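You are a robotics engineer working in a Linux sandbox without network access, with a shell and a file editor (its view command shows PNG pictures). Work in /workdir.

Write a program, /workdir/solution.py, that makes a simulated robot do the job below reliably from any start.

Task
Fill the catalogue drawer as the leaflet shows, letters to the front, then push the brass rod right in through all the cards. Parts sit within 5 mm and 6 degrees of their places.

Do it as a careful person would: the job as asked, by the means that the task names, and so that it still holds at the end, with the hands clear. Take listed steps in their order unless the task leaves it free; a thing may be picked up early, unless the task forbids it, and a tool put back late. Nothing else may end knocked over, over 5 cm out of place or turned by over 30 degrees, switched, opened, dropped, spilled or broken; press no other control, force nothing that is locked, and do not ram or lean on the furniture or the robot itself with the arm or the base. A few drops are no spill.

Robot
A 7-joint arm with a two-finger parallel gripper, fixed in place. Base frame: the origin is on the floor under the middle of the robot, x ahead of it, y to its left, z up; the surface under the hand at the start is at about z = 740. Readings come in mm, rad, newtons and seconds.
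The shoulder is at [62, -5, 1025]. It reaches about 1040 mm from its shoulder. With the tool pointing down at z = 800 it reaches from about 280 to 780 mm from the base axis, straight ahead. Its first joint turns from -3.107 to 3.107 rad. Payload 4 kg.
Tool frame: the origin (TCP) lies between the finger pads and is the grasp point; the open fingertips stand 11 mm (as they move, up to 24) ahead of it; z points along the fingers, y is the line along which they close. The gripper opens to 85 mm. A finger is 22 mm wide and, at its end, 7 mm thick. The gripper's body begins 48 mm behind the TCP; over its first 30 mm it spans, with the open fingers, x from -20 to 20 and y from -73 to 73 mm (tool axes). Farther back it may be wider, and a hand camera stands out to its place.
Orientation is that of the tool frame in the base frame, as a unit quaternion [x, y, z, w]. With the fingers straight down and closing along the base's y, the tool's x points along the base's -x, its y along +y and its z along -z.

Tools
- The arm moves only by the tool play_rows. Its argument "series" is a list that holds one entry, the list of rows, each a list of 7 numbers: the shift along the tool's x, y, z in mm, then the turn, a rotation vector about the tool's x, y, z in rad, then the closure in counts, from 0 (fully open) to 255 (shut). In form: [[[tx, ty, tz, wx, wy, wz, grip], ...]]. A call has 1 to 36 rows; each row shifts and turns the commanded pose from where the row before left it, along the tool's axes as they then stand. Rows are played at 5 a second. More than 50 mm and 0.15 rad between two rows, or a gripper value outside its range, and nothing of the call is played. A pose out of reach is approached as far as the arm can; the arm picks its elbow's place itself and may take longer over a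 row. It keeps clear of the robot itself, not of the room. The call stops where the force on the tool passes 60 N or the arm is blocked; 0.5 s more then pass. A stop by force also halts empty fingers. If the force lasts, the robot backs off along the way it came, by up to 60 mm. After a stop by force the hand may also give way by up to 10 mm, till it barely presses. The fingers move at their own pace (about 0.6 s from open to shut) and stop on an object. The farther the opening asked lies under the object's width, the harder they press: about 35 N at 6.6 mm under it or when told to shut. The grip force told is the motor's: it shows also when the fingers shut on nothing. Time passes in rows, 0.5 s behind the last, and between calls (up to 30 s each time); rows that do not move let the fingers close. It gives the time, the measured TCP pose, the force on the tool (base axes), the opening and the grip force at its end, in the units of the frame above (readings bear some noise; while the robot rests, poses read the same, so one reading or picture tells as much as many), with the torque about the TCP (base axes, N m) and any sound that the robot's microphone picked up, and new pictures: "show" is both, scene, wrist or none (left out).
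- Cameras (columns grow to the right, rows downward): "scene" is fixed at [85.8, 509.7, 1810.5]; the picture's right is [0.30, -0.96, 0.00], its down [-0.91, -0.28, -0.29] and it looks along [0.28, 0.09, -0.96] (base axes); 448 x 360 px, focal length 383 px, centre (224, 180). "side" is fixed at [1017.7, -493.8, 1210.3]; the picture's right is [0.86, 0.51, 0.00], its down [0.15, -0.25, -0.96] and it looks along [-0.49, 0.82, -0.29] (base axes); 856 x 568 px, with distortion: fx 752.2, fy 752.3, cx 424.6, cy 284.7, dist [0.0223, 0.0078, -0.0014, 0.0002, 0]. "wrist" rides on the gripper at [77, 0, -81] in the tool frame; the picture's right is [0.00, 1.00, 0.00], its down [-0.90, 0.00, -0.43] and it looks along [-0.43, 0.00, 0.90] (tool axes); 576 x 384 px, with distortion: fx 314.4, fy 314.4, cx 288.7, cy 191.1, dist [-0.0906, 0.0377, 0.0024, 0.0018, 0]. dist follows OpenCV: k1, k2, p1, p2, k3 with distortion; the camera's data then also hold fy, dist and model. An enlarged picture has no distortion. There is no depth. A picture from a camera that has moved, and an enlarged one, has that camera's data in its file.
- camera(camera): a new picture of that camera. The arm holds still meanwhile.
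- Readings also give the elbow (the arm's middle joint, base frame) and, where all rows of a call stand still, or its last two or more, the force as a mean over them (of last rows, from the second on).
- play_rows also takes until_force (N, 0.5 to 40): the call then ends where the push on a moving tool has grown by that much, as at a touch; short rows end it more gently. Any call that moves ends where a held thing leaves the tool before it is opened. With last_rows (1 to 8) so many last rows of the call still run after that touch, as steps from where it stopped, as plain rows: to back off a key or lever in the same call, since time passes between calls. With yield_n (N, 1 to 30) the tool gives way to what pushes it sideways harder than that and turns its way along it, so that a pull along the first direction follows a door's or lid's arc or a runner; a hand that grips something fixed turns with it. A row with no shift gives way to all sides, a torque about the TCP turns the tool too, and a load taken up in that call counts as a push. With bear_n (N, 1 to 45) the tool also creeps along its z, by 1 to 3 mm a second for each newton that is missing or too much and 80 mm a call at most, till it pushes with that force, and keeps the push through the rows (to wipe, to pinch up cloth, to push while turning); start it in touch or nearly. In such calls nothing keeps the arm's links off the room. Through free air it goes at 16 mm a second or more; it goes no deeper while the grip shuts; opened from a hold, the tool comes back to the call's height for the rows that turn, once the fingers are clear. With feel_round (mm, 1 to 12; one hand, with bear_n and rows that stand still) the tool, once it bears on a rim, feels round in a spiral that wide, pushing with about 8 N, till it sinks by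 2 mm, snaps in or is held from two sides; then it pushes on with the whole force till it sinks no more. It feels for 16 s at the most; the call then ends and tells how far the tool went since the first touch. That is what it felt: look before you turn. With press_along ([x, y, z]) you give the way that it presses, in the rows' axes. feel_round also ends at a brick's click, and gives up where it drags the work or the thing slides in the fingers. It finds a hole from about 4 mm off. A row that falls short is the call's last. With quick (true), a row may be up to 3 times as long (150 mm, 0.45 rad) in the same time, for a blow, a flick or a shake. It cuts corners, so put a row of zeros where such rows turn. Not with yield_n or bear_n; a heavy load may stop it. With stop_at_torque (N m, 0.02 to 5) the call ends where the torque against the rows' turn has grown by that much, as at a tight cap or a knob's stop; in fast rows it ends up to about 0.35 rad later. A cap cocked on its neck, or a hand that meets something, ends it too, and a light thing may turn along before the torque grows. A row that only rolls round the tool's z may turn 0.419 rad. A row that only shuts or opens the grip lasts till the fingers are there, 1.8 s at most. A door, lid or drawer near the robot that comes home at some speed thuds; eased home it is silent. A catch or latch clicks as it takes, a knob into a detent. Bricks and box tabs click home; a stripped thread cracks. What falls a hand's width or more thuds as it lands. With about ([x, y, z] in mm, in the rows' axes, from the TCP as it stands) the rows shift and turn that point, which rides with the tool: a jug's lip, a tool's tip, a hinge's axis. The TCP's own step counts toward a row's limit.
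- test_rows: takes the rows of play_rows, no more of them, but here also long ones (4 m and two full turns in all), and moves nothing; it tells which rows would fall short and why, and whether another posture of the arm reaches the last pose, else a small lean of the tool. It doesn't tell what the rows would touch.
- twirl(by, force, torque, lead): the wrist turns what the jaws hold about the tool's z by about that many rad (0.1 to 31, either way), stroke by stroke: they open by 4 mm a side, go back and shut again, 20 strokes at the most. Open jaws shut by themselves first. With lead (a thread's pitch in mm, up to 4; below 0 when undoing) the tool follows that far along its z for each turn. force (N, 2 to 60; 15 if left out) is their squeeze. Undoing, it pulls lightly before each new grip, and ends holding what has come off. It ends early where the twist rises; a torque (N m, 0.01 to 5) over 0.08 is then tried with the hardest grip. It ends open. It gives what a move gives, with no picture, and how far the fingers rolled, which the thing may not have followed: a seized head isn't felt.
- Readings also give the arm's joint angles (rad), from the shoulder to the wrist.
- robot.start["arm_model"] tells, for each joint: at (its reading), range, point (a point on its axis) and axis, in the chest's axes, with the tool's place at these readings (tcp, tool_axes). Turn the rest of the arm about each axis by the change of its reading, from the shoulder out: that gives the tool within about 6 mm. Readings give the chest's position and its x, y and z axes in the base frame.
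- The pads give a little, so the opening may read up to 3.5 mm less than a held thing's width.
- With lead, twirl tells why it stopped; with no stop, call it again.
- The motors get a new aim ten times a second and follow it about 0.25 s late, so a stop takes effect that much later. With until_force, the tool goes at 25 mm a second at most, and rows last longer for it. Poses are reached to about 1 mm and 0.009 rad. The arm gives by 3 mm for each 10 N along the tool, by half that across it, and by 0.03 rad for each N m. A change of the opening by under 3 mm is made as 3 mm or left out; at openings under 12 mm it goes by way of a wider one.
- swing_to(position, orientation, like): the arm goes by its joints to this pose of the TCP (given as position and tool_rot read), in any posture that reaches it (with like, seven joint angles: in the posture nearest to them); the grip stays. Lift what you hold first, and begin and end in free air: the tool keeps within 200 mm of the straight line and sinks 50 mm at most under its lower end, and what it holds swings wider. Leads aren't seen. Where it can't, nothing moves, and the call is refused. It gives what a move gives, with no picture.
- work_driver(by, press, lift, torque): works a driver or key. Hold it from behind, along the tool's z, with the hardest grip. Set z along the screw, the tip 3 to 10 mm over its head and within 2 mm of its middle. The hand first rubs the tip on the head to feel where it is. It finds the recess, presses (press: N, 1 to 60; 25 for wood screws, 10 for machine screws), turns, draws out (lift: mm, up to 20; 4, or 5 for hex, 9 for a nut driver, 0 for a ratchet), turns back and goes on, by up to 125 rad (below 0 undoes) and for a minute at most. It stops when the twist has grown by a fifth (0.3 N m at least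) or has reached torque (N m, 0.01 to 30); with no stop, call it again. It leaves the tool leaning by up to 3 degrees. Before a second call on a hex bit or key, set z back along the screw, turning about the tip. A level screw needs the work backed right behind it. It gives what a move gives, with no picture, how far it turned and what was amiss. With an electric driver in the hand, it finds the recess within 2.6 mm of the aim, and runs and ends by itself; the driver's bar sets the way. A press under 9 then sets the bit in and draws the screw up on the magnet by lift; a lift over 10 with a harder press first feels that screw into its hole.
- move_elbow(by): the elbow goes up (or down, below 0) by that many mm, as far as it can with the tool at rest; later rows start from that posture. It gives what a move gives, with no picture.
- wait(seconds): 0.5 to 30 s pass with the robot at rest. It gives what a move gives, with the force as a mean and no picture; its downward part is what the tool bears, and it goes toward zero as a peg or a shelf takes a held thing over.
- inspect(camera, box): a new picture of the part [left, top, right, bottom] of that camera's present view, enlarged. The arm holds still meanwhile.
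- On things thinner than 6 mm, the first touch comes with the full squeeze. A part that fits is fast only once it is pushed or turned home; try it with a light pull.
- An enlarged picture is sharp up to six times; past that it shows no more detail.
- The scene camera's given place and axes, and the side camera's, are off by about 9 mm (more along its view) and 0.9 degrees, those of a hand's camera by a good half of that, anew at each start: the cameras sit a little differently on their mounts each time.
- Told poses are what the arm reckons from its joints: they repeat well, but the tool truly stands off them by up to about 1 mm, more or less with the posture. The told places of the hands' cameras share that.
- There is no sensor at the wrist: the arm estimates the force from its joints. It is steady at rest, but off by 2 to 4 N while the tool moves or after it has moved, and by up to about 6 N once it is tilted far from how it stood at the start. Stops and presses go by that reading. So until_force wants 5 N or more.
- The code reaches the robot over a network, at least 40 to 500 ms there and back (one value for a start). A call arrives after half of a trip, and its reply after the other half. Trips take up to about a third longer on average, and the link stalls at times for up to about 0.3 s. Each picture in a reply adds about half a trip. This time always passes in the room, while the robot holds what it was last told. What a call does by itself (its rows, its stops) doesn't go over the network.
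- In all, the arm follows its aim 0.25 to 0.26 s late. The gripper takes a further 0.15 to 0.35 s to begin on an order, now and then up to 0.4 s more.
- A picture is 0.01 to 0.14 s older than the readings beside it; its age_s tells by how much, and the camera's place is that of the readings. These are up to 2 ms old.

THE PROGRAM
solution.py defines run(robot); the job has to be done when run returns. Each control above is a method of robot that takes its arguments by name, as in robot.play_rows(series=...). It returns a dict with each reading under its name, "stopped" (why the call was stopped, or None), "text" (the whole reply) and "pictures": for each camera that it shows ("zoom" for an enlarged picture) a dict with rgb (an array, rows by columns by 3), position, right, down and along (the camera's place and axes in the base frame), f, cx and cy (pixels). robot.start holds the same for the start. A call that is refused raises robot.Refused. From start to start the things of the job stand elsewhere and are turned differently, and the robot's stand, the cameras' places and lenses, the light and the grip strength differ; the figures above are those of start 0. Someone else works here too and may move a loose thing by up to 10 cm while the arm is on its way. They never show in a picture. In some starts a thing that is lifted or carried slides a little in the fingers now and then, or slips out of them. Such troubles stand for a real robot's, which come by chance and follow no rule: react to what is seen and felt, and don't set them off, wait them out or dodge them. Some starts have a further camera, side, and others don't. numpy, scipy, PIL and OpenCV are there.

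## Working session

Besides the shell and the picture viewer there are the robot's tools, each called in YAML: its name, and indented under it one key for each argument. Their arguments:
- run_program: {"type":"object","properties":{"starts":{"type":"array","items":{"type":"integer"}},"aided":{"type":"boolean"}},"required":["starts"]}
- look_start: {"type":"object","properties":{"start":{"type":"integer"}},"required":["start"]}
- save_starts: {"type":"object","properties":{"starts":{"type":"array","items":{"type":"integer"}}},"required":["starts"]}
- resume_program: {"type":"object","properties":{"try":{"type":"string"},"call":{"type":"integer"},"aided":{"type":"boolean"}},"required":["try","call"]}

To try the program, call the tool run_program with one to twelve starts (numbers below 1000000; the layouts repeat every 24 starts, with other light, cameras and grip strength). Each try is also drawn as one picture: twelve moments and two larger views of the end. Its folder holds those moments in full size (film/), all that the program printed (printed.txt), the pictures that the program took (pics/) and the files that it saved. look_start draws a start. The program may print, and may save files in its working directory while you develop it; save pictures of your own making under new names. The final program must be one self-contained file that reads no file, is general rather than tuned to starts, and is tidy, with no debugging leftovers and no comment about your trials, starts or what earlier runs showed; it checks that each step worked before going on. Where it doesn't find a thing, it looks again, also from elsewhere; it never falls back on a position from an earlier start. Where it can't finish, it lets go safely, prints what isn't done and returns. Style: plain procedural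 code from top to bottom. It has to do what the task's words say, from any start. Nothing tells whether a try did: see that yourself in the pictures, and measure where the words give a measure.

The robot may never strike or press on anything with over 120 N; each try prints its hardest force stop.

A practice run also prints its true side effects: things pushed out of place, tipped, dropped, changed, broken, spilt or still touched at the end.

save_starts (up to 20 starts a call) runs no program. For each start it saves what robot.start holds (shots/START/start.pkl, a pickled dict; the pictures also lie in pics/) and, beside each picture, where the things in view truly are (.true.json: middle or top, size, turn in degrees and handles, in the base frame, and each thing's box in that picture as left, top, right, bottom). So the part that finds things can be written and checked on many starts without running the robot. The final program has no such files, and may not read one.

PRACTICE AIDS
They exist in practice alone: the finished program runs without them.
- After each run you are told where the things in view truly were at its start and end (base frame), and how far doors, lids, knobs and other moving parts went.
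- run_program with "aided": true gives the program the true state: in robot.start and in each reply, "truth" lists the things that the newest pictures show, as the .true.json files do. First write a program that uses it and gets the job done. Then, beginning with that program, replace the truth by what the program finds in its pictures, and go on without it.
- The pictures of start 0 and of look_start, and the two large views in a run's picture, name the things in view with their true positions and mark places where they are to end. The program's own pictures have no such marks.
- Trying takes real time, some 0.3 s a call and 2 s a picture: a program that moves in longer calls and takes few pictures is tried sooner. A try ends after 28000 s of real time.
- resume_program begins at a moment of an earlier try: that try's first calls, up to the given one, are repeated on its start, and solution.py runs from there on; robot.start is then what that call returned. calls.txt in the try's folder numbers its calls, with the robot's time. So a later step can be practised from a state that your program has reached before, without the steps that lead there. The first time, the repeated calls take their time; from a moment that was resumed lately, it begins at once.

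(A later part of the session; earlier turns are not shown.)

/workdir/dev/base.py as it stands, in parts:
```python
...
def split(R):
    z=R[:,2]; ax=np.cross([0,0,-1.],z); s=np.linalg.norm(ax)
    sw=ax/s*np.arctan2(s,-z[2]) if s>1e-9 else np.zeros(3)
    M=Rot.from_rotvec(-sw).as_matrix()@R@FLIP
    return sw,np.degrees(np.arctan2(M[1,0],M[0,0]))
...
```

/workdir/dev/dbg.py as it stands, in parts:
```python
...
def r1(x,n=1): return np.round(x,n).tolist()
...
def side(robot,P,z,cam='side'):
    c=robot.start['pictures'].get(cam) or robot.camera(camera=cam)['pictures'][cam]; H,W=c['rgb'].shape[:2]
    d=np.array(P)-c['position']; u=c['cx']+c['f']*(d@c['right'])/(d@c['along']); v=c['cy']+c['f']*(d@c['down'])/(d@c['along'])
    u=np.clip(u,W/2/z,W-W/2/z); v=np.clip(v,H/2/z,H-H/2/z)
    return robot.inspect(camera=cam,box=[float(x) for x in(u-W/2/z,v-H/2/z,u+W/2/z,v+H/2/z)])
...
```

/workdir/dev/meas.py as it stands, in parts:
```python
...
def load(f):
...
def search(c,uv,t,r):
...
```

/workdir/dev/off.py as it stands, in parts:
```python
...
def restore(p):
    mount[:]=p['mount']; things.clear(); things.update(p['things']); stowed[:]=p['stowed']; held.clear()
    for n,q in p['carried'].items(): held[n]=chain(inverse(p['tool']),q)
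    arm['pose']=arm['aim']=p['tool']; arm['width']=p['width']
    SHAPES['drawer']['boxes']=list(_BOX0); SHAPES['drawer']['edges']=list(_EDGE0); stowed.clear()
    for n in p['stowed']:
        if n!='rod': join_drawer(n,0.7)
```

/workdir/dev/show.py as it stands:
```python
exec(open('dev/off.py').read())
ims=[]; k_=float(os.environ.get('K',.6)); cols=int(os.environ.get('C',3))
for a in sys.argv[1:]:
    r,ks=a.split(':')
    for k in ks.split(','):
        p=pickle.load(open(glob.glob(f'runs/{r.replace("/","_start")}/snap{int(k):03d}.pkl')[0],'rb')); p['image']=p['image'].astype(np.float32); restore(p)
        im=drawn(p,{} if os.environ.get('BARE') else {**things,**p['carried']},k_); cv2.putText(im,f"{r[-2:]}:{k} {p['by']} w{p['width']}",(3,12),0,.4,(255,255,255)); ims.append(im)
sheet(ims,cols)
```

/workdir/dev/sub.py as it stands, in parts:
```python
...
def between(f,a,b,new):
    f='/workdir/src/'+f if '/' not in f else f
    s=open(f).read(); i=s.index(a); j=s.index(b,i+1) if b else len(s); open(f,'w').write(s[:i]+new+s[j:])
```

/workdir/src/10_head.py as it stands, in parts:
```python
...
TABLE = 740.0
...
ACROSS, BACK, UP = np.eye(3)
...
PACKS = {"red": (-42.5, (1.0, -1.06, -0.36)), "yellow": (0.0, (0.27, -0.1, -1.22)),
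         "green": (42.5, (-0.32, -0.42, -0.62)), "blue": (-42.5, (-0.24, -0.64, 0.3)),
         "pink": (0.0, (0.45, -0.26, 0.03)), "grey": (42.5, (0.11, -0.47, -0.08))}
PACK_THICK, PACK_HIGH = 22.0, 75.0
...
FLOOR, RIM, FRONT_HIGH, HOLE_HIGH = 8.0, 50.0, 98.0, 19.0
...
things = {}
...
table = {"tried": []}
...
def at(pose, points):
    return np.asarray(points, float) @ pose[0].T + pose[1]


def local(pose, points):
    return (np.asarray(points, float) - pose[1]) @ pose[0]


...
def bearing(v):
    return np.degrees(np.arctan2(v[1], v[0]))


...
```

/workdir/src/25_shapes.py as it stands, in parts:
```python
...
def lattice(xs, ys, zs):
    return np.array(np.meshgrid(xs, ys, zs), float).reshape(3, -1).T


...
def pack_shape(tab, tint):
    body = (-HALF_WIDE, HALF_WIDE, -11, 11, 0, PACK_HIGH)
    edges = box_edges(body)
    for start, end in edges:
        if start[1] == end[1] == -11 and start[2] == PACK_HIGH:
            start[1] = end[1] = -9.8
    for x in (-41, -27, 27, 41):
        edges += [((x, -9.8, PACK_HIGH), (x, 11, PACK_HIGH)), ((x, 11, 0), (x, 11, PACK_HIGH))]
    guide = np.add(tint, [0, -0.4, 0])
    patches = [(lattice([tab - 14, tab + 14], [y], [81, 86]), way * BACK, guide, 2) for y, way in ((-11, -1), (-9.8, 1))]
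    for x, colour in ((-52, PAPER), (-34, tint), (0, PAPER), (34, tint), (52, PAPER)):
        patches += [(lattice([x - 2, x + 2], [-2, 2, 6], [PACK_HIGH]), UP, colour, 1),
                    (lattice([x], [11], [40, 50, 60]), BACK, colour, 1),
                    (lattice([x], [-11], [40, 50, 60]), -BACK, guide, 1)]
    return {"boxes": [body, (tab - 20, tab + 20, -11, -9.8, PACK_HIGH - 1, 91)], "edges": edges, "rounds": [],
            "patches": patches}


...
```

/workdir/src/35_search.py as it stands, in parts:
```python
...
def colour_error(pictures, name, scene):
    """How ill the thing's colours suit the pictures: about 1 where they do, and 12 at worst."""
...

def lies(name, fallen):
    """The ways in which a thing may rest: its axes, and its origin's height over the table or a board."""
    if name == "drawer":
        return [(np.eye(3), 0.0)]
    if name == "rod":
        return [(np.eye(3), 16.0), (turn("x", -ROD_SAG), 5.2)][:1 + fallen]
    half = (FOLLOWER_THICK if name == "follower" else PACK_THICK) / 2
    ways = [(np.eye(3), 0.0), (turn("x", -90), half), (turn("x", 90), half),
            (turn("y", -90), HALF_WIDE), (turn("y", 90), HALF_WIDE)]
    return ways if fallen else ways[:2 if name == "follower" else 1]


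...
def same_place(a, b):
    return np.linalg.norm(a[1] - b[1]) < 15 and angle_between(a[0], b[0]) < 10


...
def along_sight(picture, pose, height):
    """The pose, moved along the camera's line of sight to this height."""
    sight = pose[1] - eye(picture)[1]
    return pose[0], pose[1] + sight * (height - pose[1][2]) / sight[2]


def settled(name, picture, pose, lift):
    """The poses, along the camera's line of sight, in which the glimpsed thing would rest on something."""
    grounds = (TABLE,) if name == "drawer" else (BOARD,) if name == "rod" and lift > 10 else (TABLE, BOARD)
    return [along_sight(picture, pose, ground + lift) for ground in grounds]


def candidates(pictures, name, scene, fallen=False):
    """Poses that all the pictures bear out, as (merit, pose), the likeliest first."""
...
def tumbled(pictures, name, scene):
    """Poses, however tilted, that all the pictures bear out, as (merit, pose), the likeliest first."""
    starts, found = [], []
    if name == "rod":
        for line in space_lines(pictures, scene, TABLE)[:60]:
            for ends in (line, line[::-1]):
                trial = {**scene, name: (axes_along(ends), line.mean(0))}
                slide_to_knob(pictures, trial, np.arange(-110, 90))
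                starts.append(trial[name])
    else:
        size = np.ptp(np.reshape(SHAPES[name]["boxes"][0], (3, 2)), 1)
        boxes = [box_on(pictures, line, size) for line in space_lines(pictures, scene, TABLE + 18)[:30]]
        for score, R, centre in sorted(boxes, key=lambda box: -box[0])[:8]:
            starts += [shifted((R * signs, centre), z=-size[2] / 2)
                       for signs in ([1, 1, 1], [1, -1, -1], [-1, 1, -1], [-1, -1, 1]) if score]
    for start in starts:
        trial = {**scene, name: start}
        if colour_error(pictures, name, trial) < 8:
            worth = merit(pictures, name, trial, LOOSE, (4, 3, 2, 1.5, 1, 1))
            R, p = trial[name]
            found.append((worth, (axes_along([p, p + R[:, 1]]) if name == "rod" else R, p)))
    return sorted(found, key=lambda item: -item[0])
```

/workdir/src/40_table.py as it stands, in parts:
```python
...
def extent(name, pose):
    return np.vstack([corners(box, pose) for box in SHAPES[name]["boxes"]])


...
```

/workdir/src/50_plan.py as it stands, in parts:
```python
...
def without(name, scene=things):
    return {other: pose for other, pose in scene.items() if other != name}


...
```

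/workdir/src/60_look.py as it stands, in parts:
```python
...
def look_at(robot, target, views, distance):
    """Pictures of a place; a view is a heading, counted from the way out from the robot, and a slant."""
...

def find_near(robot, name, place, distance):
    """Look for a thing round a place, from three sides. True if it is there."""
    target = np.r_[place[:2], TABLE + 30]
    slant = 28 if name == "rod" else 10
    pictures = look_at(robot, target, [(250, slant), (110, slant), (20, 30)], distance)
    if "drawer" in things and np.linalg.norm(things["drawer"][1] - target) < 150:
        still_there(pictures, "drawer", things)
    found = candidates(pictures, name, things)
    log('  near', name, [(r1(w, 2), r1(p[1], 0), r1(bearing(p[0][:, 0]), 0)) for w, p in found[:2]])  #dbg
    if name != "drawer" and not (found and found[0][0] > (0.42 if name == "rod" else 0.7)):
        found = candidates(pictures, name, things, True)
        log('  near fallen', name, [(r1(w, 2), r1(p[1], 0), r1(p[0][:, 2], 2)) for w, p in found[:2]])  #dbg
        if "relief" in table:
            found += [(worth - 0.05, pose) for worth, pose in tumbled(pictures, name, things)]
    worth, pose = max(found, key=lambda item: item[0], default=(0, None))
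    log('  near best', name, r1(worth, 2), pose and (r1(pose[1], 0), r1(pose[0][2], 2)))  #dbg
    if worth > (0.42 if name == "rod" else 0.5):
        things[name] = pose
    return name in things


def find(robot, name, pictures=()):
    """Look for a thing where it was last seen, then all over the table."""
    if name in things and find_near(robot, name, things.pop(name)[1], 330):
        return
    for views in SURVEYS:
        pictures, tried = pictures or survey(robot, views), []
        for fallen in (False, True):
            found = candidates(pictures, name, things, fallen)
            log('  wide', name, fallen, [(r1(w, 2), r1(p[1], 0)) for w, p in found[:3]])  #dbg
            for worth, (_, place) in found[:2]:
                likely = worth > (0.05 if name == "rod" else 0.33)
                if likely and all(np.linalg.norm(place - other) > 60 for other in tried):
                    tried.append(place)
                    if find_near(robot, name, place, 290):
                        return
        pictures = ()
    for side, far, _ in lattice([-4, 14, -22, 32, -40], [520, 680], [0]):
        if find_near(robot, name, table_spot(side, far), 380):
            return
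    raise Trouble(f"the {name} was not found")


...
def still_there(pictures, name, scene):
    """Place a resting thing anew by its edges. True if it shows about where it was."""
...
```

View /workdir/pics/a.png

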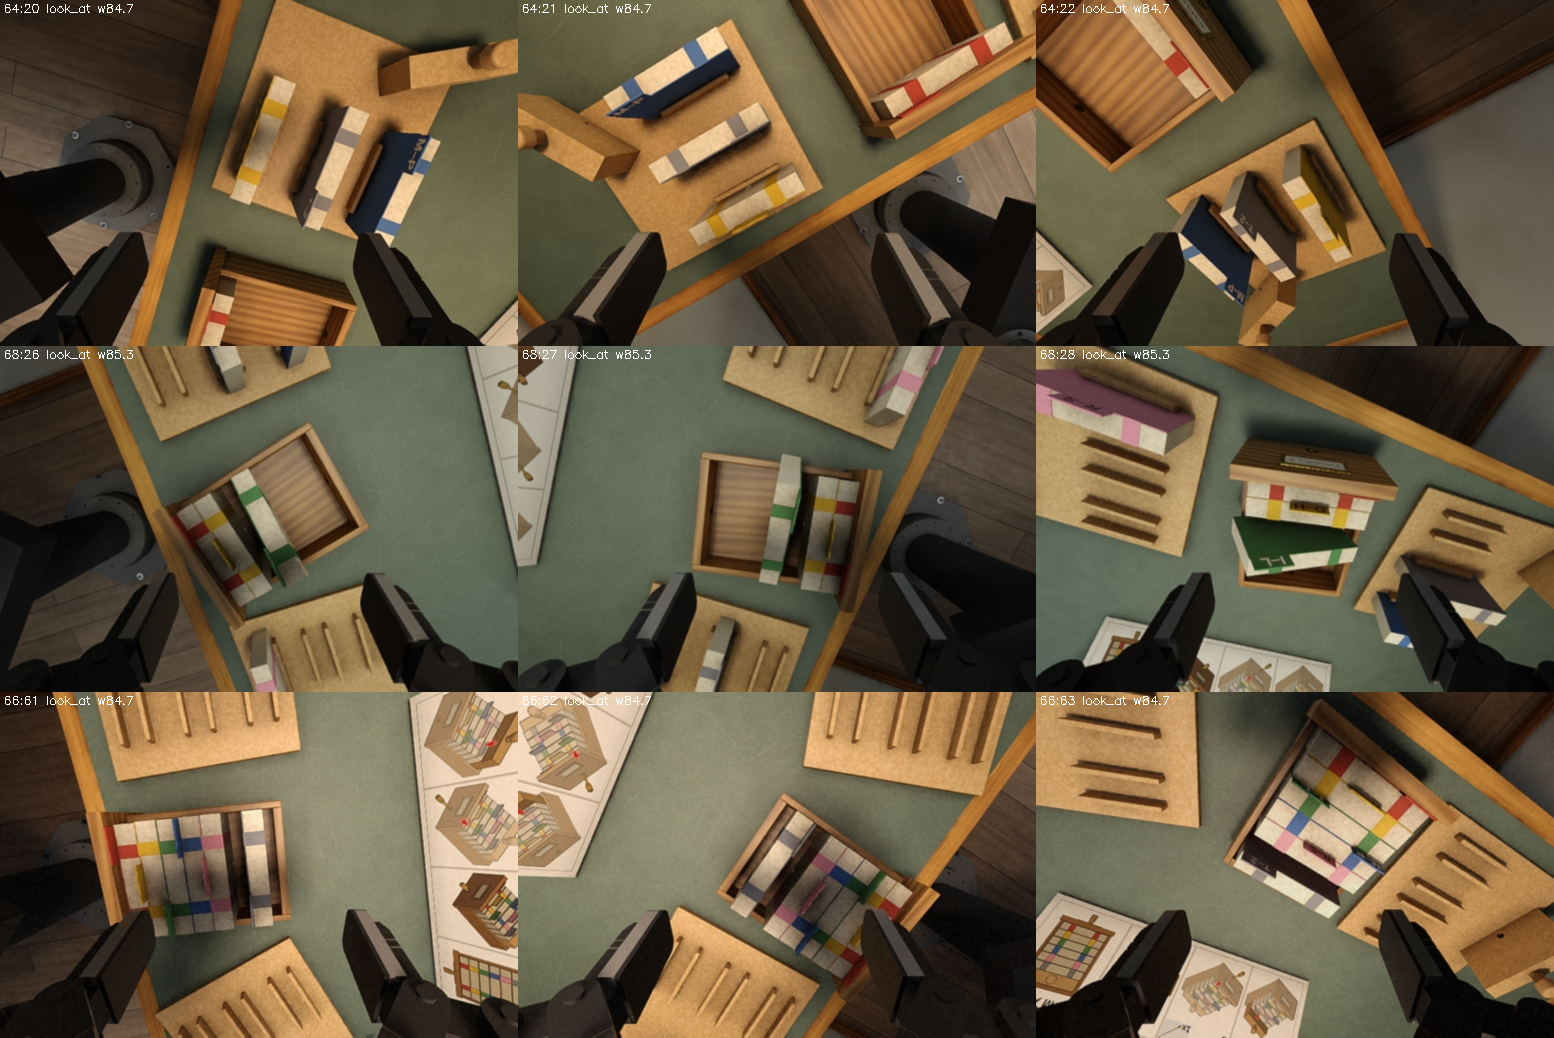

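```bash
cd /workdir && cat > /tmp/e.py <<'E'
from dev.sub import *
sub('src/25_shapes.py','''        edges += [((x, -9.8, PACK_HIGH), (x, 11, PACK_HIGH)), ((x, 11, 0), (x, 11, PACK_HIGH))]''','''        edges += [((x, -9.8, z), (x, 11, z)) for z in (0, PACK_HIGH)] + [((x, 11, 0), (x, 11, PACK_HIGH))]''')
sub('src/25_shapes.py','''                    (lattice([x], [11], [40, 50, 60]), BACK, colour, 1),''','''                    (lattice([x - 2, x + 2], [-2, 2, 6], [0]), -UP, colour, 1),
                    (lattice([x], [11], [40, 50, 60]), BACK, colour, 1),''')
sub('src/35_search.py','''        if colour_error(pictures, name, trial) < 8:''','''        if start[0][2, 2] > -0.45 and colour_error(pictures, name, trial) < 8:''')
sub('src/35_search.py','''    return [along_sight(picture, pose, ground + lift) for ground in grounds]''','''    if "drawer" in things and (np.abs(local(things["drawer"], pose[1])[:2]) < [40, 90]).all() and name != "rod":
        grounds = TABLE + FLOOR, TABLE + RIM
    return [along_sight(picture, pose, ground + lift) for ground in grounds]''')
E
PYTHONPATH=. python /tmp/e.py
cat > dev/t27.py <<'E'
exec(open('dev/off.py').read())
import re
from multiprocessing import Pool
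def log(*a): pass
jobs=[]
for d in sorted(sum([glob.glob(f'runs/{a}*') for a in sys.argv[1:]],[])):
    seen={}
    for l in open(d+'/log.txt'):
        m=re.match(r'\[(\d+)\]\s+near best (\w+)',l)
        if m and m[2]!='drawer':
            seen[m[2]]=seen.get(m[2],0)+1
            if seen[m[2]]<=4: jobs.append((d,int(m[1]),m[2]))
def job(j):
    d,k,name=j
    table.update(pickle.load(open(d+'/state_red.pkl','rb'))['table'])
    ps=[pickle.load(open(f'{d}/snap{i:03d}.pkl','rb')) for i in range(k-2,k+1)]
    for p in ps: p['image']=p['image'].astype(np.float32)
    restore(ps[0]); things.pop(name,None)
    T=[t for p in ps for t in p['truth'] or [] if t['name'].startswith(name) or t['name'].endswith(' '+name)]
    if np.linalg.norm(things['drawer'][1]-at(ps[0]['tool'],[0,0,200]))<200: still_there(ps,'drawer',things)
    out=f"{d[-7:]}:{k} {name} truth {T and (T[0]['centre'],T[0]['tilt'])}"
    for tag,found in (('C',candidates(ps,name,things,True)),('T',tumbled(ps,name,things))):
        shown=[]
        for w,q in found:
            if len(shown)==2 or any(same_place(q,o) for o in shown) or w<.05: continue
            shown.append(q); sc={**things,name:q}; e=colour_error(ps,name,sc); ex=extent(name,q); c=at(q,[0,0,0 if name=='rod' else 45 if name in PACKS else 50])
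            rival=min([(colour_error(ps,o,{**without(o),o:q}),o) for o in PACKS if o!=name]) if name in PACKS else (0,'')
            out+=f"\n    {tag} {w:.2f} edge {w+.07*e:.2f} col {e:.1f} rival {rival[0]:.1f} {rival[1]} off {np.linalg.norm(c-T[0]['centre']) if T else -1:.0f} up {r1(q[0][2],2)}"
    return out
with Pool(2) as P:
    for o in P.imap(job,jobs): print(o,flush=True)
E
time python dev/t27.py 026
```

```text
start63:17 red truth ([246.0, 496.0, 793.0], 0)
    C 0.55 edge 0.79 col 3.4 rival 7.3 pink off 1 up [-0.0, -0.0, 1.0]
    C 0.32 edge 0.66 col 4.9 rival 7.7 grey off 2 up [0.0, 0.0, 1.0]
    T 0.55 edge 0.80 col 3.5 rival 7.2 pink off 1 up [-0.01, -0.02, 1.0]
    T 0.31 edge 0.64 col 4.8 rival 7.5 grey off 1 up [0.0, 0.06, 1.0]
start63:25 red truth ([246.0, 496.0, 793.0], 0)
    C 0.64 edge 0.85 col 2.9 rival 7.4 grey off 1 up [0.0, -0.0, 1.0]
    C 0.31 edge 0.64 col 4.8 rival 7.7 blue off 2 up [0.0, 0.0, 1.0]
    T 0.65 edge 0.86 col 2.9 rival 7.4 grey off 1 up [0.0, 0.0, 1.0]
    T 0.34 edge 0.67 col 4.7 rival 7.6 blue off 2 up [0.0, 0.02, 1.0]
start63:64 pink truth ([291.0, 550.0, 793.0], 0)
    C 0.43 edge 0.61 col 2.5 rival 6.6 grey off 2 up [0.0, 0.0, 1.0]
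    C 0.21 edge 0.36 col 2.1 rival 1.0 grey off 72 up [-1.0, 0.0, 0.0]
    T 0.59 edge 0.75 col 2.3 rival 6.5 grey off 1 up [0.01, -0.07, 1.0]
    T 0.38 edge 0.76 col 5.3 rival 2.7 blue off 38 up [0.0, 0.03, 1.0]
start63:72 grey truth ([309.0, 563.0, 812.0], 20)
    C 0.26 edge 0.30 col 0.5 rival 4.3 pink off 111 up [1.0, -0.0, -0.0]
    C 0.21 edge 0.24 col 0.4 rival 4.1 pink off 67 up [-1.0, -0.0, 0.0]
    T 0.69 edge 0.78 col 1.3 rival 5.0 pink off 2 up [-0.35, 0.0, 0.94]
    T 0.51 edge 0.72 col 3.0 rival 6.2 pink off 2 up [0.35, 0.01, 0.94]
start63:92 rod truth ([513.0, 276.0, 768.0], 90)
    C 0.61 edge 0.68 col 1.0 rival 0.0  off 4 up [0.0, 0.0, 1.0]
    C 0.29 edge 0.39 col 1.4 rival 0.0  off 418 up [0.0, -0.03, 1.0]
    T 0.62 edge 0.69 col 1.0 rival 0.0  off 3 up [0.0, -0.0, 1.0]
    T 0.09 edge 0.39 col 4.3 rival 0.0  off 136 up [0.0, -0.02, 1.0]
start63:98 rod truth ([182.0, 409.0, 742.0], 90)
    C 0.42 edge 0.50 col 1.1 rival 0.0  off 4 up [-0.0, -0.03, 1.0]
    T 0.59 edge 0.66 col 1.0 rival 0.0  off 2 up [0.0, -0.0, 1.0]
    T 0.20 edge 0.27 col 1.0 rival 0.0  off 227 up [0.0, -0.7, 0.72]
start64:22 yellow truth ([98.0, 600.0, 797.0], 0)
    C 0.62 edge 0.74 col 1.7 rival 7.1 grey off 1 up [-0.0, 0.0, 1.0]
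    C 0.33 edge 0.61 col 4.1 rival 7.3 pink off 1 up [0.0, 0.0, 1.0]
    T 0.64 edge 0.76 col 1.7 rival 7.1 grey off 1 up [-0.0, 0.0, 1.0]
    T 0.41 edge 0.68 col 3.8 rival 7.4 pink off 1 up [0.0, 0.03, 1.0]
start65:17 red truth ([352.0, 449.0, 793.0], 0)
    C 0.57 edge 0.87 col 4.2 rival 7.8 grey off 1 up [-0.0, 0.0, 1.0]
    C 0.17 edge 0.68 col 7.2 rival 8.3 grey off 2 up [0.0, 0.0, 1.0]
    T 0.57 edge 0.87 col 4.2 rival 7.8 grey off 1 up [-0.0, 0.0, 1.0]
    T 0.27 edge 0.74 col 6.8 rival 7.8 grey off 1 up [-0.0, 0.06, 1.0]
start66:16 red truth ([468.0, 364.0, 800.0], 16)
    C 0.20 edge 0.41 col 3.1 rival 8.0 blue off 8 up [0.0, -0.0, 1.0]
    T 0.72 edge 0.87 col 2.3 rival 7.5 blue off 2 up [0.24, -0.14, 0.96]
    T 0.29 edge 0.69 col 5.7 rival 7.9 grey off 2 up [-0.23, 0.16, 0.96]
start66:34 green truth ([367.0, 467.0, 819.0], 10)
    T 0.71 edge 0.81 col 1.4 rival 7.3 pink off 1 up [-0.18, -0.0, 0.98]
    T 0.38 edge 0.66 col 4.1 rival 7.6 pink off 1 up [0.18, 0.02, 0.98]
start66:45 blue truth ([287.0, 671.0, 815.0], 0)
    C 0.22 edge 0.43 col 2.9 rival 5.5 grey off 18 up [0.0, 0.0, 1.0]
    C 0.07 edge 0.47 col 5.6 rival 7.6 grey off 18 up [-0.0, -0.0, 1.0]
    T 0.71 edge 0.80 col 1.3 rival 6.4 grey off 1 up [0.0, 0.0, 1.0]
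    T 0.43 edge 0.72 col 4.1 rival 7.4 grey off 1 up [0.0, 0.01, 1.0]
start66:63 grey truth ([414.0, 517.0, 793.0], 0)
    C 0.64 edge 0.80 col 2.3 rival 5.5 pink off 1 up [0.0, 0.0, 1.0]
    C 0.42 edge 0.70 col 3.9 rival 6.8 pink off 1 up [0.0, 0.0, 1.0]
    T 0.56 edge 0.70 col 2.1 rival 4.5 pink off 4 up [-0.02, 0.16, 0.99]
    T 0.49 edge 0.69 col 3.0 rival 8.5 pink off 253 up [0.0, -0.87, 0.5]
start67:16 red truth ([451.0, 371.0, 814.0], 90)
    C 0.09 edge 0.49 col 5.6 rival 6.2 grey off 2 up [-1.0, -0.0, -0.0]
    T 0.28 edge 0.64 col 5.0 rival 6.4 grey off 15 up [1.0, -0.01, 0.0]
    T 0.27 edge 0.63 col 5.1 rival 6.2 grey off 0 up [-1.0, -0.01, -0.0]
start67:24 red truth ([451.0, 371.0, 814.0], 90)
    C 0.42 edge 0.62 col 3.0 rival 6.7 grey off 12 up [-1.0, 0.0, -0.0]
    C 0.29 edge 0.49 col 2.9 rival 7.4 grey off 15 up [1.0, 0.0, 0.0]
    T 0.44 edge 0.73 col 4.2 rival 6.9 grey off 15 up [1.0, -0.0, -0.0]
    T 0.37 edge 0.65 col 4.0 rival 6.0 grey off 1 up [-1.0, -0.0, 0.0]
start67:27 red truth ([451.0, 371.0, 814.0], 90)
    C 0.09 edge 0.43 col 4.9 rival 7.6 grey off 33 up [-1.0, 0.0, -0.0]
    T 0.75 edge 0.84 col 1.3 rival 7.7 pink off 0 up [-1.0, -0.02, 0.0]
    T 0.63 edge 0.77 col 2.0 rival 7.6 pink off 15 up [1.0, -0.02, 0.0]
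start67:42 yellow truth ([326.0, 475.0, 793.0], 0)
    C 0.39 edge 0.77 col 5.4 rival 6.9 grey off 1 up [-0.0, -0.0, 1.0]
    C 0.18 edge 0.68 col 7.0 rival 7.4 grey off 1 up [0.0, 0.0, 1.0]
    T 0.36 edge 0.73 col 5.3 rival 6.9 grey off 3 up [0.01, -0.08, 1.0]
    T 0.25 edge 0.73 col 6.9 rival 7.2 grey off 3 up [-0.01, 0.08, 1.0]
start67:53 yellow truth ([326.0, 475.0, 793.0], 0)
    C 0.46 edge 0.78 col 4.5 rival 6.9 green off 1 up [-0.0, 0.0, 1.0]
    C 0.14 edge 0.61 col 6.6 rival 7.5 grey off 1 up [0.0, 0.0, 1.0]
    T 0.44 edge 0.77 col 4.7 rival 6.9 grey off 3 up [0.01, -0.09, 1.0]
    T 0.35 edge 0.72 col 5.3 rival 2.2 grey off 142 up [0.94, -0.31, 0.1]
start67:56 yellow truth ([326.0, 475.0, 793.0], 0)
    C 0.42 edge 0.64 col 3.3 rival 7.2 grey off 1 up [-0.0, 0.0, 1.0]
    C 0.30 edge 0.72 col 6.0 rival 0.9 pink off 232 up [-0.0, -0.0, 1.0]
    T 0.26 edge 0.79 col 7.6 rival 0.5 green off 258 up [-0.0, 0.02, 1.0]
    T 0.15 edge 0.70 col 7.9 rival 5.2 green off 259 up [-0.01, -0.01, 1.0]
start67:62 yellow truth ([326.0, 475.0, 793.0], 0)
    C 0.44 edge 0.76 col 4.5 rival 6.9 green off 1 up [-0.0, 0.0, 1.0]
    C 0.11 edge 0.58 col 6.7 rival 7.5 grey off 1 up [0.0, 0.0, 1.0]
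    T 0.43 edge 0.76 col 4.7 rival 7.0 grey off 3 up [0.01, -0.08, 1.0]
    T 0.14 edge 0.61 col 6.7 rival 7.4 grey off 3 up [-0.01, 0.09, 1.0]
start68:28 green truth ([452.0, 407.0, 814.0], 23)
    C 0.20 edge 0.30 col 1.3 rival 8.5 blue off 32 up [-1.0, 0.0, -0.0]
    C 0.09 edge 0.20 col 1.5 rival 7.2 blue off 24 up [-1.0, -0.0, 0.0]
    T 0.66 edge 0.84 col 2.6 rival 7.5 grey off 2 up [0.39, 0.0, 0.92]
    T 0.38 edge 0.72 col 4.9 rival 7.7 grey off 2 up [-0.39, 0.01, 0.92]
real	2m17.980s
user	4m24.089s
sys	0m4.551s
```

```bash
cd /workdir && awk -F'[][]' '$2>=27 && $2<=39' runs/026_start67/log.txt | cut -c1-210 | grep -v "near"; K=0.7 C=4 python dev/show.py 026/67:27,28,29,30,31,32,33,37
```

```text
[27]   grip red cost 3.7 9.5 inf open 50.0 lean 44.9 rest ([528.0, 575.0, 740.0], [0.0, 0.0, 1.0])
[28]   there red [0.68, 0.68] (0.78, 84, 0.5) ([0.0, -0.3, -0.8], [-0.6, -0.0, 0.0])
[29]   there red [0.76, 0.76] (0.87, 79, 0.3) ([-0.0, 0.1, 0.1], [0.1, 0.0, -0.0])
[29]   took red 22.0 ([-0.0, -0.2, -0.4], [0.1, 0.2, -0.1])
[30]   in hand red 0.66 ([-0.6, -0.1, -1.3], [0.0, 1.3, -0.1])
[30]   set down red [485.0, 550.6, 810.6] 366.4
[30]   grip red cost 0.3 0.2 0.2 open 50.0 lean 10.0 rest None
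[31]   there red [0.78, 0.78] (0.92, 68, 3.1) ([-0.8, 0.1, -0.0], [-0.0, -0.0, -0.2])
[32]   there red [0.8, 0.8] (0.94, 70, 2.0) ([0.3, -0.0, 0.0], [0.0, 0.0, -0.2])
[32]   took red 21.7 ([-0.3, -0.4, 0.1], [0.0, 0.1, 0.1])
[33]   there drawer [0.87, 0.87] (0.91, 254, 3.1) ([-0.2, 0.1, -0.0], [-0.0, -0.0, 0.1])
[33]   in hand red 0.72 ([0.0, 0.2, -0.1], [-0.0, -0.0, 0.0])
[34]   in hand red 0.77 ([0.3, -0.1, 0.4], [0.0, 0.0, -0.0])
[34]   lowered red True ([-0.2, -33.5, 30.3], [-0.1, -0.0, -0.2]) [0.5, -1.5, 0.2]
[35]   there drawer [0.74, 0.74] (0.79, 171, 0.2) ([0.6, 0.2, 0.0], [-0.0, 0.0, 0.0])
[35]   there red [0.87, 0.87] (0.93, 168, 1.0) ([-1.1, 0.3, -0.0], [-0.0, -0.0, 0.3])
[35]   stands red True ([-1.1, 36.3, -0.0], [-0.0, -0.0, 0.3])
[36]   there drawer [0.81, 0.81] (0.86, 183, 0.4) ([-0.1, -1.0, 0.0], [0.0, -0.0, -0.1])
[36]   there red [0.86, 0.86] (0.92, 174, 1.2) ([-0.9, 0.4, -0.0], [-0.0, -0.0, 0.1])
[36]   stands red True ([-0.9, 0.4, -0.0], [-0.0, -0.0, 0.1])
[36] STATE yellow time 429.5
[36]   grip yellow cost 0.2 0.1 0.1 open 50.0 lean 5.0 rest None
[37]   there yellow [0.77, 0.77] (0.89, 78, 2.0) ([0.4, 0.5, -0.0], [0.0, 0.0, 0.0])
[38]   there yellow [0.74, 0.74] (0.84, 85, 1.7) ([0.3, 0.1, -0.0], [-0.0, -0.0, 0.2])
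[38]   took yellow 21.7 ([0.0, 0.6, 0.5], [0.1, 0.2, 0.2])
[39]   there drawer [0.75, 0.75] (0.79, 217, 2.6) ([0.3, 0.5, -0.0], [0.0, 0.0, 0.2])
[39]   in hand yellow 0.76 ([0.7, 0.1, 0.6], [-0.0, -0.1, 0.0])
[39] ODD SABOTAGE yellow [330.0, 468.0, 877.0] width 0.0 from drawer [6.0, -29.0, 137.0]
[39]    move short sabotage ([-2.1, 0.2, -32.7], [-0.1, 4.9, -0.1]) [0.6, 0.3, -0.3] [0.89, 0.68, -0.09, 1.46, -0.14, 0.97, 1.45]
[39] ODD dropped yellow [329.6, 467.9, 927.2] 459.7
```

View /workdir/pics/a.png

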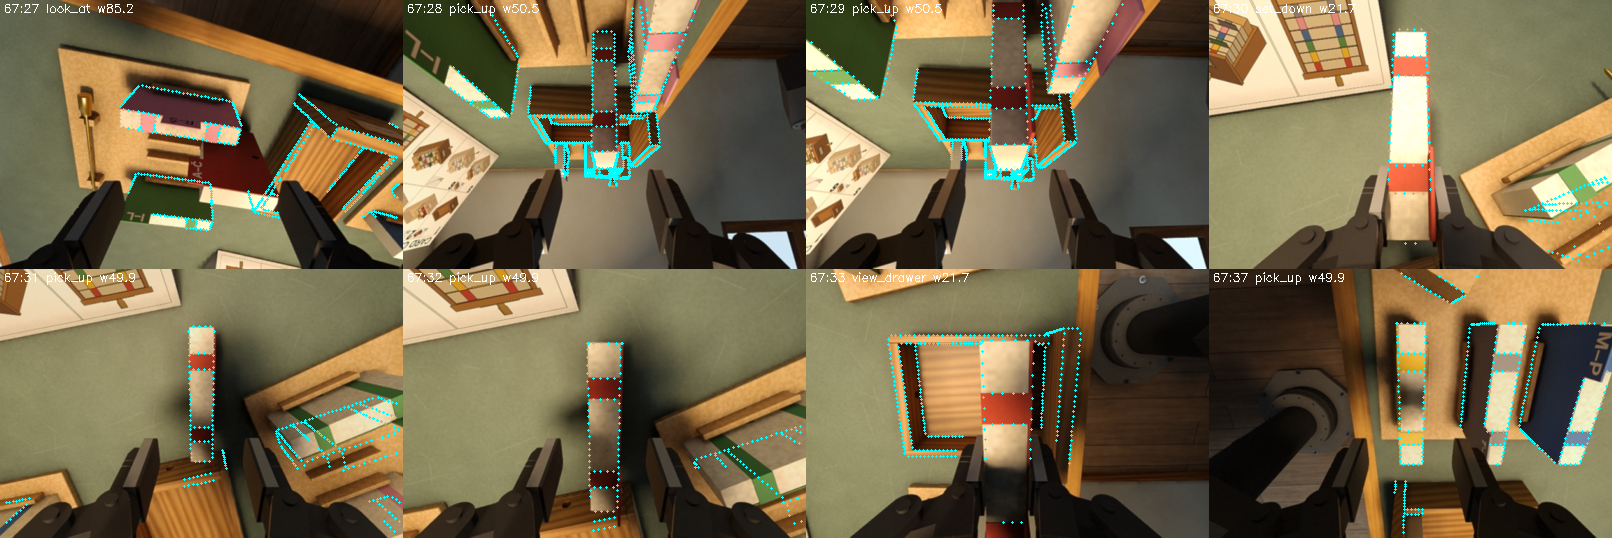

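```bash
cd /workdir && awk '$1>335 && $1<372' runs/026_start67/trace.txt | cut -c1-170; awk '$2>335 && $2<372' runs/026_start67/calls.txt | tr '\n' ';'; cat > /tmp/v.py <<'E'
exec(open('dev/off.py').read())
for k in (27,28,29,30,31):
    p=pickle.load(open(f'runs/026_start67/snap{k:03d}.pkl','rb'))
    print(k,r1(p['tool'][1],0),r1(p['tool'][0][:,2],2),[(t['name'][:10],t['centre'],t['yaw']) for t in p['truth'] if t['name'][:3] in('gre','pin','red') or 'rod' in t['name']])
E
python /tmp/v.py
```

```text
335.7 sw 0 st 515 q [0.67, 0.45, 0.05, 1.61, -0.07, 1.01, -2.68] p [443.0, 297.0, 946.0] w 50.5 F [-0.5, -0.3, 1.3]  
341.7 sw 4 st 656 q [0.26, 0.97, -0.03, 0.93, -0.62, 1.7, -0.96] p [513.0, 317.0, 940.0] w 50.5 F [4.2, 0.6, 0.8]  
342.8 sw 3 st 653 q [0.26, 1.0, -0.03, 0.95, -0.61, 1.67, -0.93] p [514.0, 318.0, 920.0] w 50.5 F [3.1, 0.3, 0.4]  
344.6 sw 4 st 624 q [0.34, 0.94, -0.04, 1.12, -0.63, 1.53, -0.92] p [472.0, 356.0, 907.0] w 50.5 F [3.1, 0.4, -0.7]  
346.2 sw 4 st 623 q [0.34, 0.94, -0.04, 1.12, -0.63, 1.53, -0.92] p [471.0, 356.0, 904.0] w 50.5 F [3.2, -0.4, -0.2]  
348.8 sw 4 st 617 q [0.33, 1.0, -0.04, 1.15, -0.63, 1.46, -0.87] p [471.0, 355.0, 862.0] w 50.5 F [2.1, 0.0, -0.2]  
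350.6 sw 4 st 617 q [0.33, 1.0, -0.05, 1.15, -0.63, 1.46, -0.87] p [471.0, 355.0, 863.0] w 22.0 F [2.2, -0.1, -0.3]  
352.1 sw 4 st 620 q [0.33, 0.96, -0.05, 1.14, -0.63, 1.5, -0.9] p [471.0, 355.0, 888.0] w 22.0 F [2.8, 0.0, -2.1]  
353.7 sw 5 st 652 q [0.33, 0.83, -0.06, 0.96, -0.64, 1.75, -1.09] p [470.0, 355.0, 1025.0] w 22.0 F [2.9, -0.3, -2.5]  
359.4 sw 0 st 531 q [1.09, 0.59, 0.03, 1.54, 0.92, 0.47, -1.28] p [486.0, 551.0, 986.0] w 21.7 F [0.8, -1.6, -0.4]  
361.0 sw -21 st 502 q [1.4, 0.84, 0.52, 1.67, 1.16, 0.06, -1.78] p [486.0, 551.0, 856.0] w 21.7 F [1.0, -0.6, 0.3]  
363.9 sw -34 st 495 q [1.54, 0.96, 0.77, 1.7, 1.1, -0.12, -1.87] p [484.0, 550.0, 836.0] w 21.7 F [-0.6, -0.9, -0.3]  
366.4 sw -39 st 495 q [1.58, 1.05, 0.84, 1.7, 1.01, -0.18, -1.85] p [485.0, 551.0, 811.0] w 21.7 F [0.4, -1.9, 1.5]  
368.4 sw -40 st 494 q [1.58, 1.05, 0.84, 1.7, 1.0, -0.19, -1.84] p [485.0, 551.0, 810.0] w 49.9 F [0.1, -0.6, 1.3]  
369.8 sw -28 st 496 q [1.49, 0.89, 0.66, 1.7, 1.12, -0.02, -1.81] p [485.0, 550.0, 855.0] w 49.9 F [1.9, -1.3, 1.1]  
371.4 sw -6 st 512 q [1.2, 0.66, 0.19, 1.63, 1.09, 0.33, -1.52] p [485.0, 550.0, 940.0] w 49.9 F [1.0, -1.0, 2.5]  
107 335.7 s play_rows;108 341.7 s swing_to;109 342.8 s play_rows;110 343.1 s inspect;111 344.6 s play_rows;112 344.9 s inspect;113 346.2 s play_rows;114 348.8 s play_rows;115 350.6 s play_rows;116 352.1 s play_rows;117 353.7 s play_rows;118 359.4 s swing_to;119 361.0 s play_rows;120 361.3 s inspect;121 363.9 s play_rows;122 366.4 s play_rows;123 368.4 s play_rows;124 369.8 s play_rows;125 371.4 s play_rows;27 [442.0, 297.0, 946.0] [0.04, 0.07, -1.0] [('red card p', [451.0, 371.0, 814.0], -25.0), ('green card', [566.0, 419.0, 797.0], -40.0), ('pink card ', [470.0, 303.0, 797.0], -40.0), ('grey card ', [191.0, 663.0, 797.0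], -47.0), ('brass rod', [641.0, 312.0, 768.0], -40.0), ('card and r', [549.0, 335.0, 756.0], -40.0)]
28 [514.0, 318.0, 920.0] [-0.54, 0.46, -0.71] [('red card p', [451.0, 371.0, 814.0], -25.0), ('green card', [566.0, 419.0, 797.0], -40.0), ('pink card ', [470.0, 303.0, 797.0], -40.0), ('grey card ', [191.0, 663.0, 797.0], -47.0), ('brass rod', [641.0, 312.0, 768.0], -40.0), ('card and r', [549.0, 335.0, 756.0], -40.0)]
29 [472.0, 356.0, 907.0] [-0.54, 0.45, -0.71] [('red card p', [451.0, 371.0, 814.0], -25.0), ('green card', [566.0, 419.0, 797.0], -40.0), ('pink card ', [470.0, 303.0, 797.0], -40.0), ('grey card ', [191.0, 663.0, 797.0], -47.0), ('brass rod', [641.0, 312.0, 768.0], -40.0), ('card and r', [549.0, 335.0, 756.0], -40.0)]
30 [486.0, 551.0, 856.0] [0.61, 0.36, -0.71] [('red card p', [527.0, 576.0, 830.0], 30.0), ('green card', [582.0, 446.0, 797.0], -34.0), ('pink card ', [499.0, 322.0, 797.0], -34.0), ('grey card ', [191.0, 663.0, 797.0], -47.0), ('brass rod', [666.0, 347.0, 768.0], -34.0), ('card and r', [574.0, 362.0, 756.0], -34.0)]
31 [513.0, 568.0, 907.0] [0.15, 0.09, -0.98] [('red card p', [527.0, 575.0, 785.0], 30.0), ('green card', [582.0, 446.0, 797.0], -34.0), ('pink card ', [499.0, 322.0, 797.0], -34.0), ('grey card ', [191.0, 663.0, 797.0], -47.0), ('brass rod', [666.0, 347.0, 768.0], -34.0), ('card and r', [574.0, 362.0, 756.0], -34.0)]
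```

```bash
cd /workdir && cat > /tmp/e.py <<'E'
from dev.sub import *
between('src/60_look.py','def find_near(','def find(','''def best_pose(pictures, name, target):
    """The likeliest pose of a thing near the target, or None if nothing there looks like it."""
    def likeliest(found):
        near = [(worth, pose) for worth, pose in found if np.linalg.norm((pose[1] - target)[:2]) < 200]
        return next(((worth, pose) for worth, pose in sorted(near, key=lambda item: -item[0])
                     if name not in PACKS or pack_like(pictures, pose, things) == name), (0, None))

    worth, pose = likeliest(candidates(pictures, name, things))
    log('  near', name, r1(worth, 2), pose and (r1(pose[1], 0), r1(bearing(pose[0][:, 0]), 0)))  #dbg
    if name != "drawer" and worth < (0.42 if name == "rod" else 0.7):
        tilted = tumbled(pictures, name, things) if "relief" in table else []
        worth, pose = likeliest(candidates(pictures, name, things, True) + [(w - 0.05, p) for w, p in tilted])
    log('  near best', name, r1(worth, 2), pose and (r1(pose[1], 0), r1(pose[0][2], 2)))  #dbg
    return pose if worth > (0.33 if name in PACKS else 0.5 if name == "drawer" else 0.42) else None


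def find_near(robot, name, place, distance):
    """Look for a thing round a place from three sides, and again if it is off to one side. True if it is there."""
    slant = 28 if name == "rod" else 10
    for _ in range(2):
        target = np.r_[place[:2], TABLE + 30]
        pictures = look_at(robot, target, [(250, slant), (110, slant), (20, 30)], distance)
        if "drawer" in things and np.linalg.norm(things["drawer"][1] - target) < 150:
            still_there(pictures, "drawer", things)
        pose = best_pose(pictures, name, target)
        if pose is None:
            return False
        place, distance = extent(name, pose).mean(0), 330
        if np.linalg.norm((place - target)[:2]) < 75:
            break
    things[name] = pose
    return True


''')
sub('src/35_search.py','''def lies(name, fallen):''','''def pack_like(pictures, pose, scene):
    """Which pack's colours suit the pictures best in this pose."""
    return min(PACKS, key=lambda name: colour_error(pictures, name, {**scene, name: pose}))


def lies(name, fallen):''')
sub('src/60_look.py','place, distance = extent(name, pose).mean(0), 330','place, distance = at(pose, [0, 0, 40 * (name != "rod")]), 330')
sub('dev/sab.py','SEED=1;','SEED=2;')
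E
PYTHONPATH=. python /tmp/e.py; ./mk dev/dbg.py dev/sab.py
cat > dev/ok.py <<'E'
import sys,glob,re
for pat in sys.argv[1:]:
  for d in sorted(glob.glob(f'/workdir/runs/{pat}*')):
    print('==',d.split('/')[-1]); n=0
    for l in open(d+'/log.txt'):
        if re.search(r'SABOT|near best|ODD|NOT|stands \w+ (False|None)|rest \(|lowered \w+ False',l) and n<int(__import__('os').environ.get('N',16)): print(' ',re.sub(r'\s+',' ',l).replace('.0,',',').replace('.0]',']')[:130]); n+=1
E
```

```text
(no output)
```

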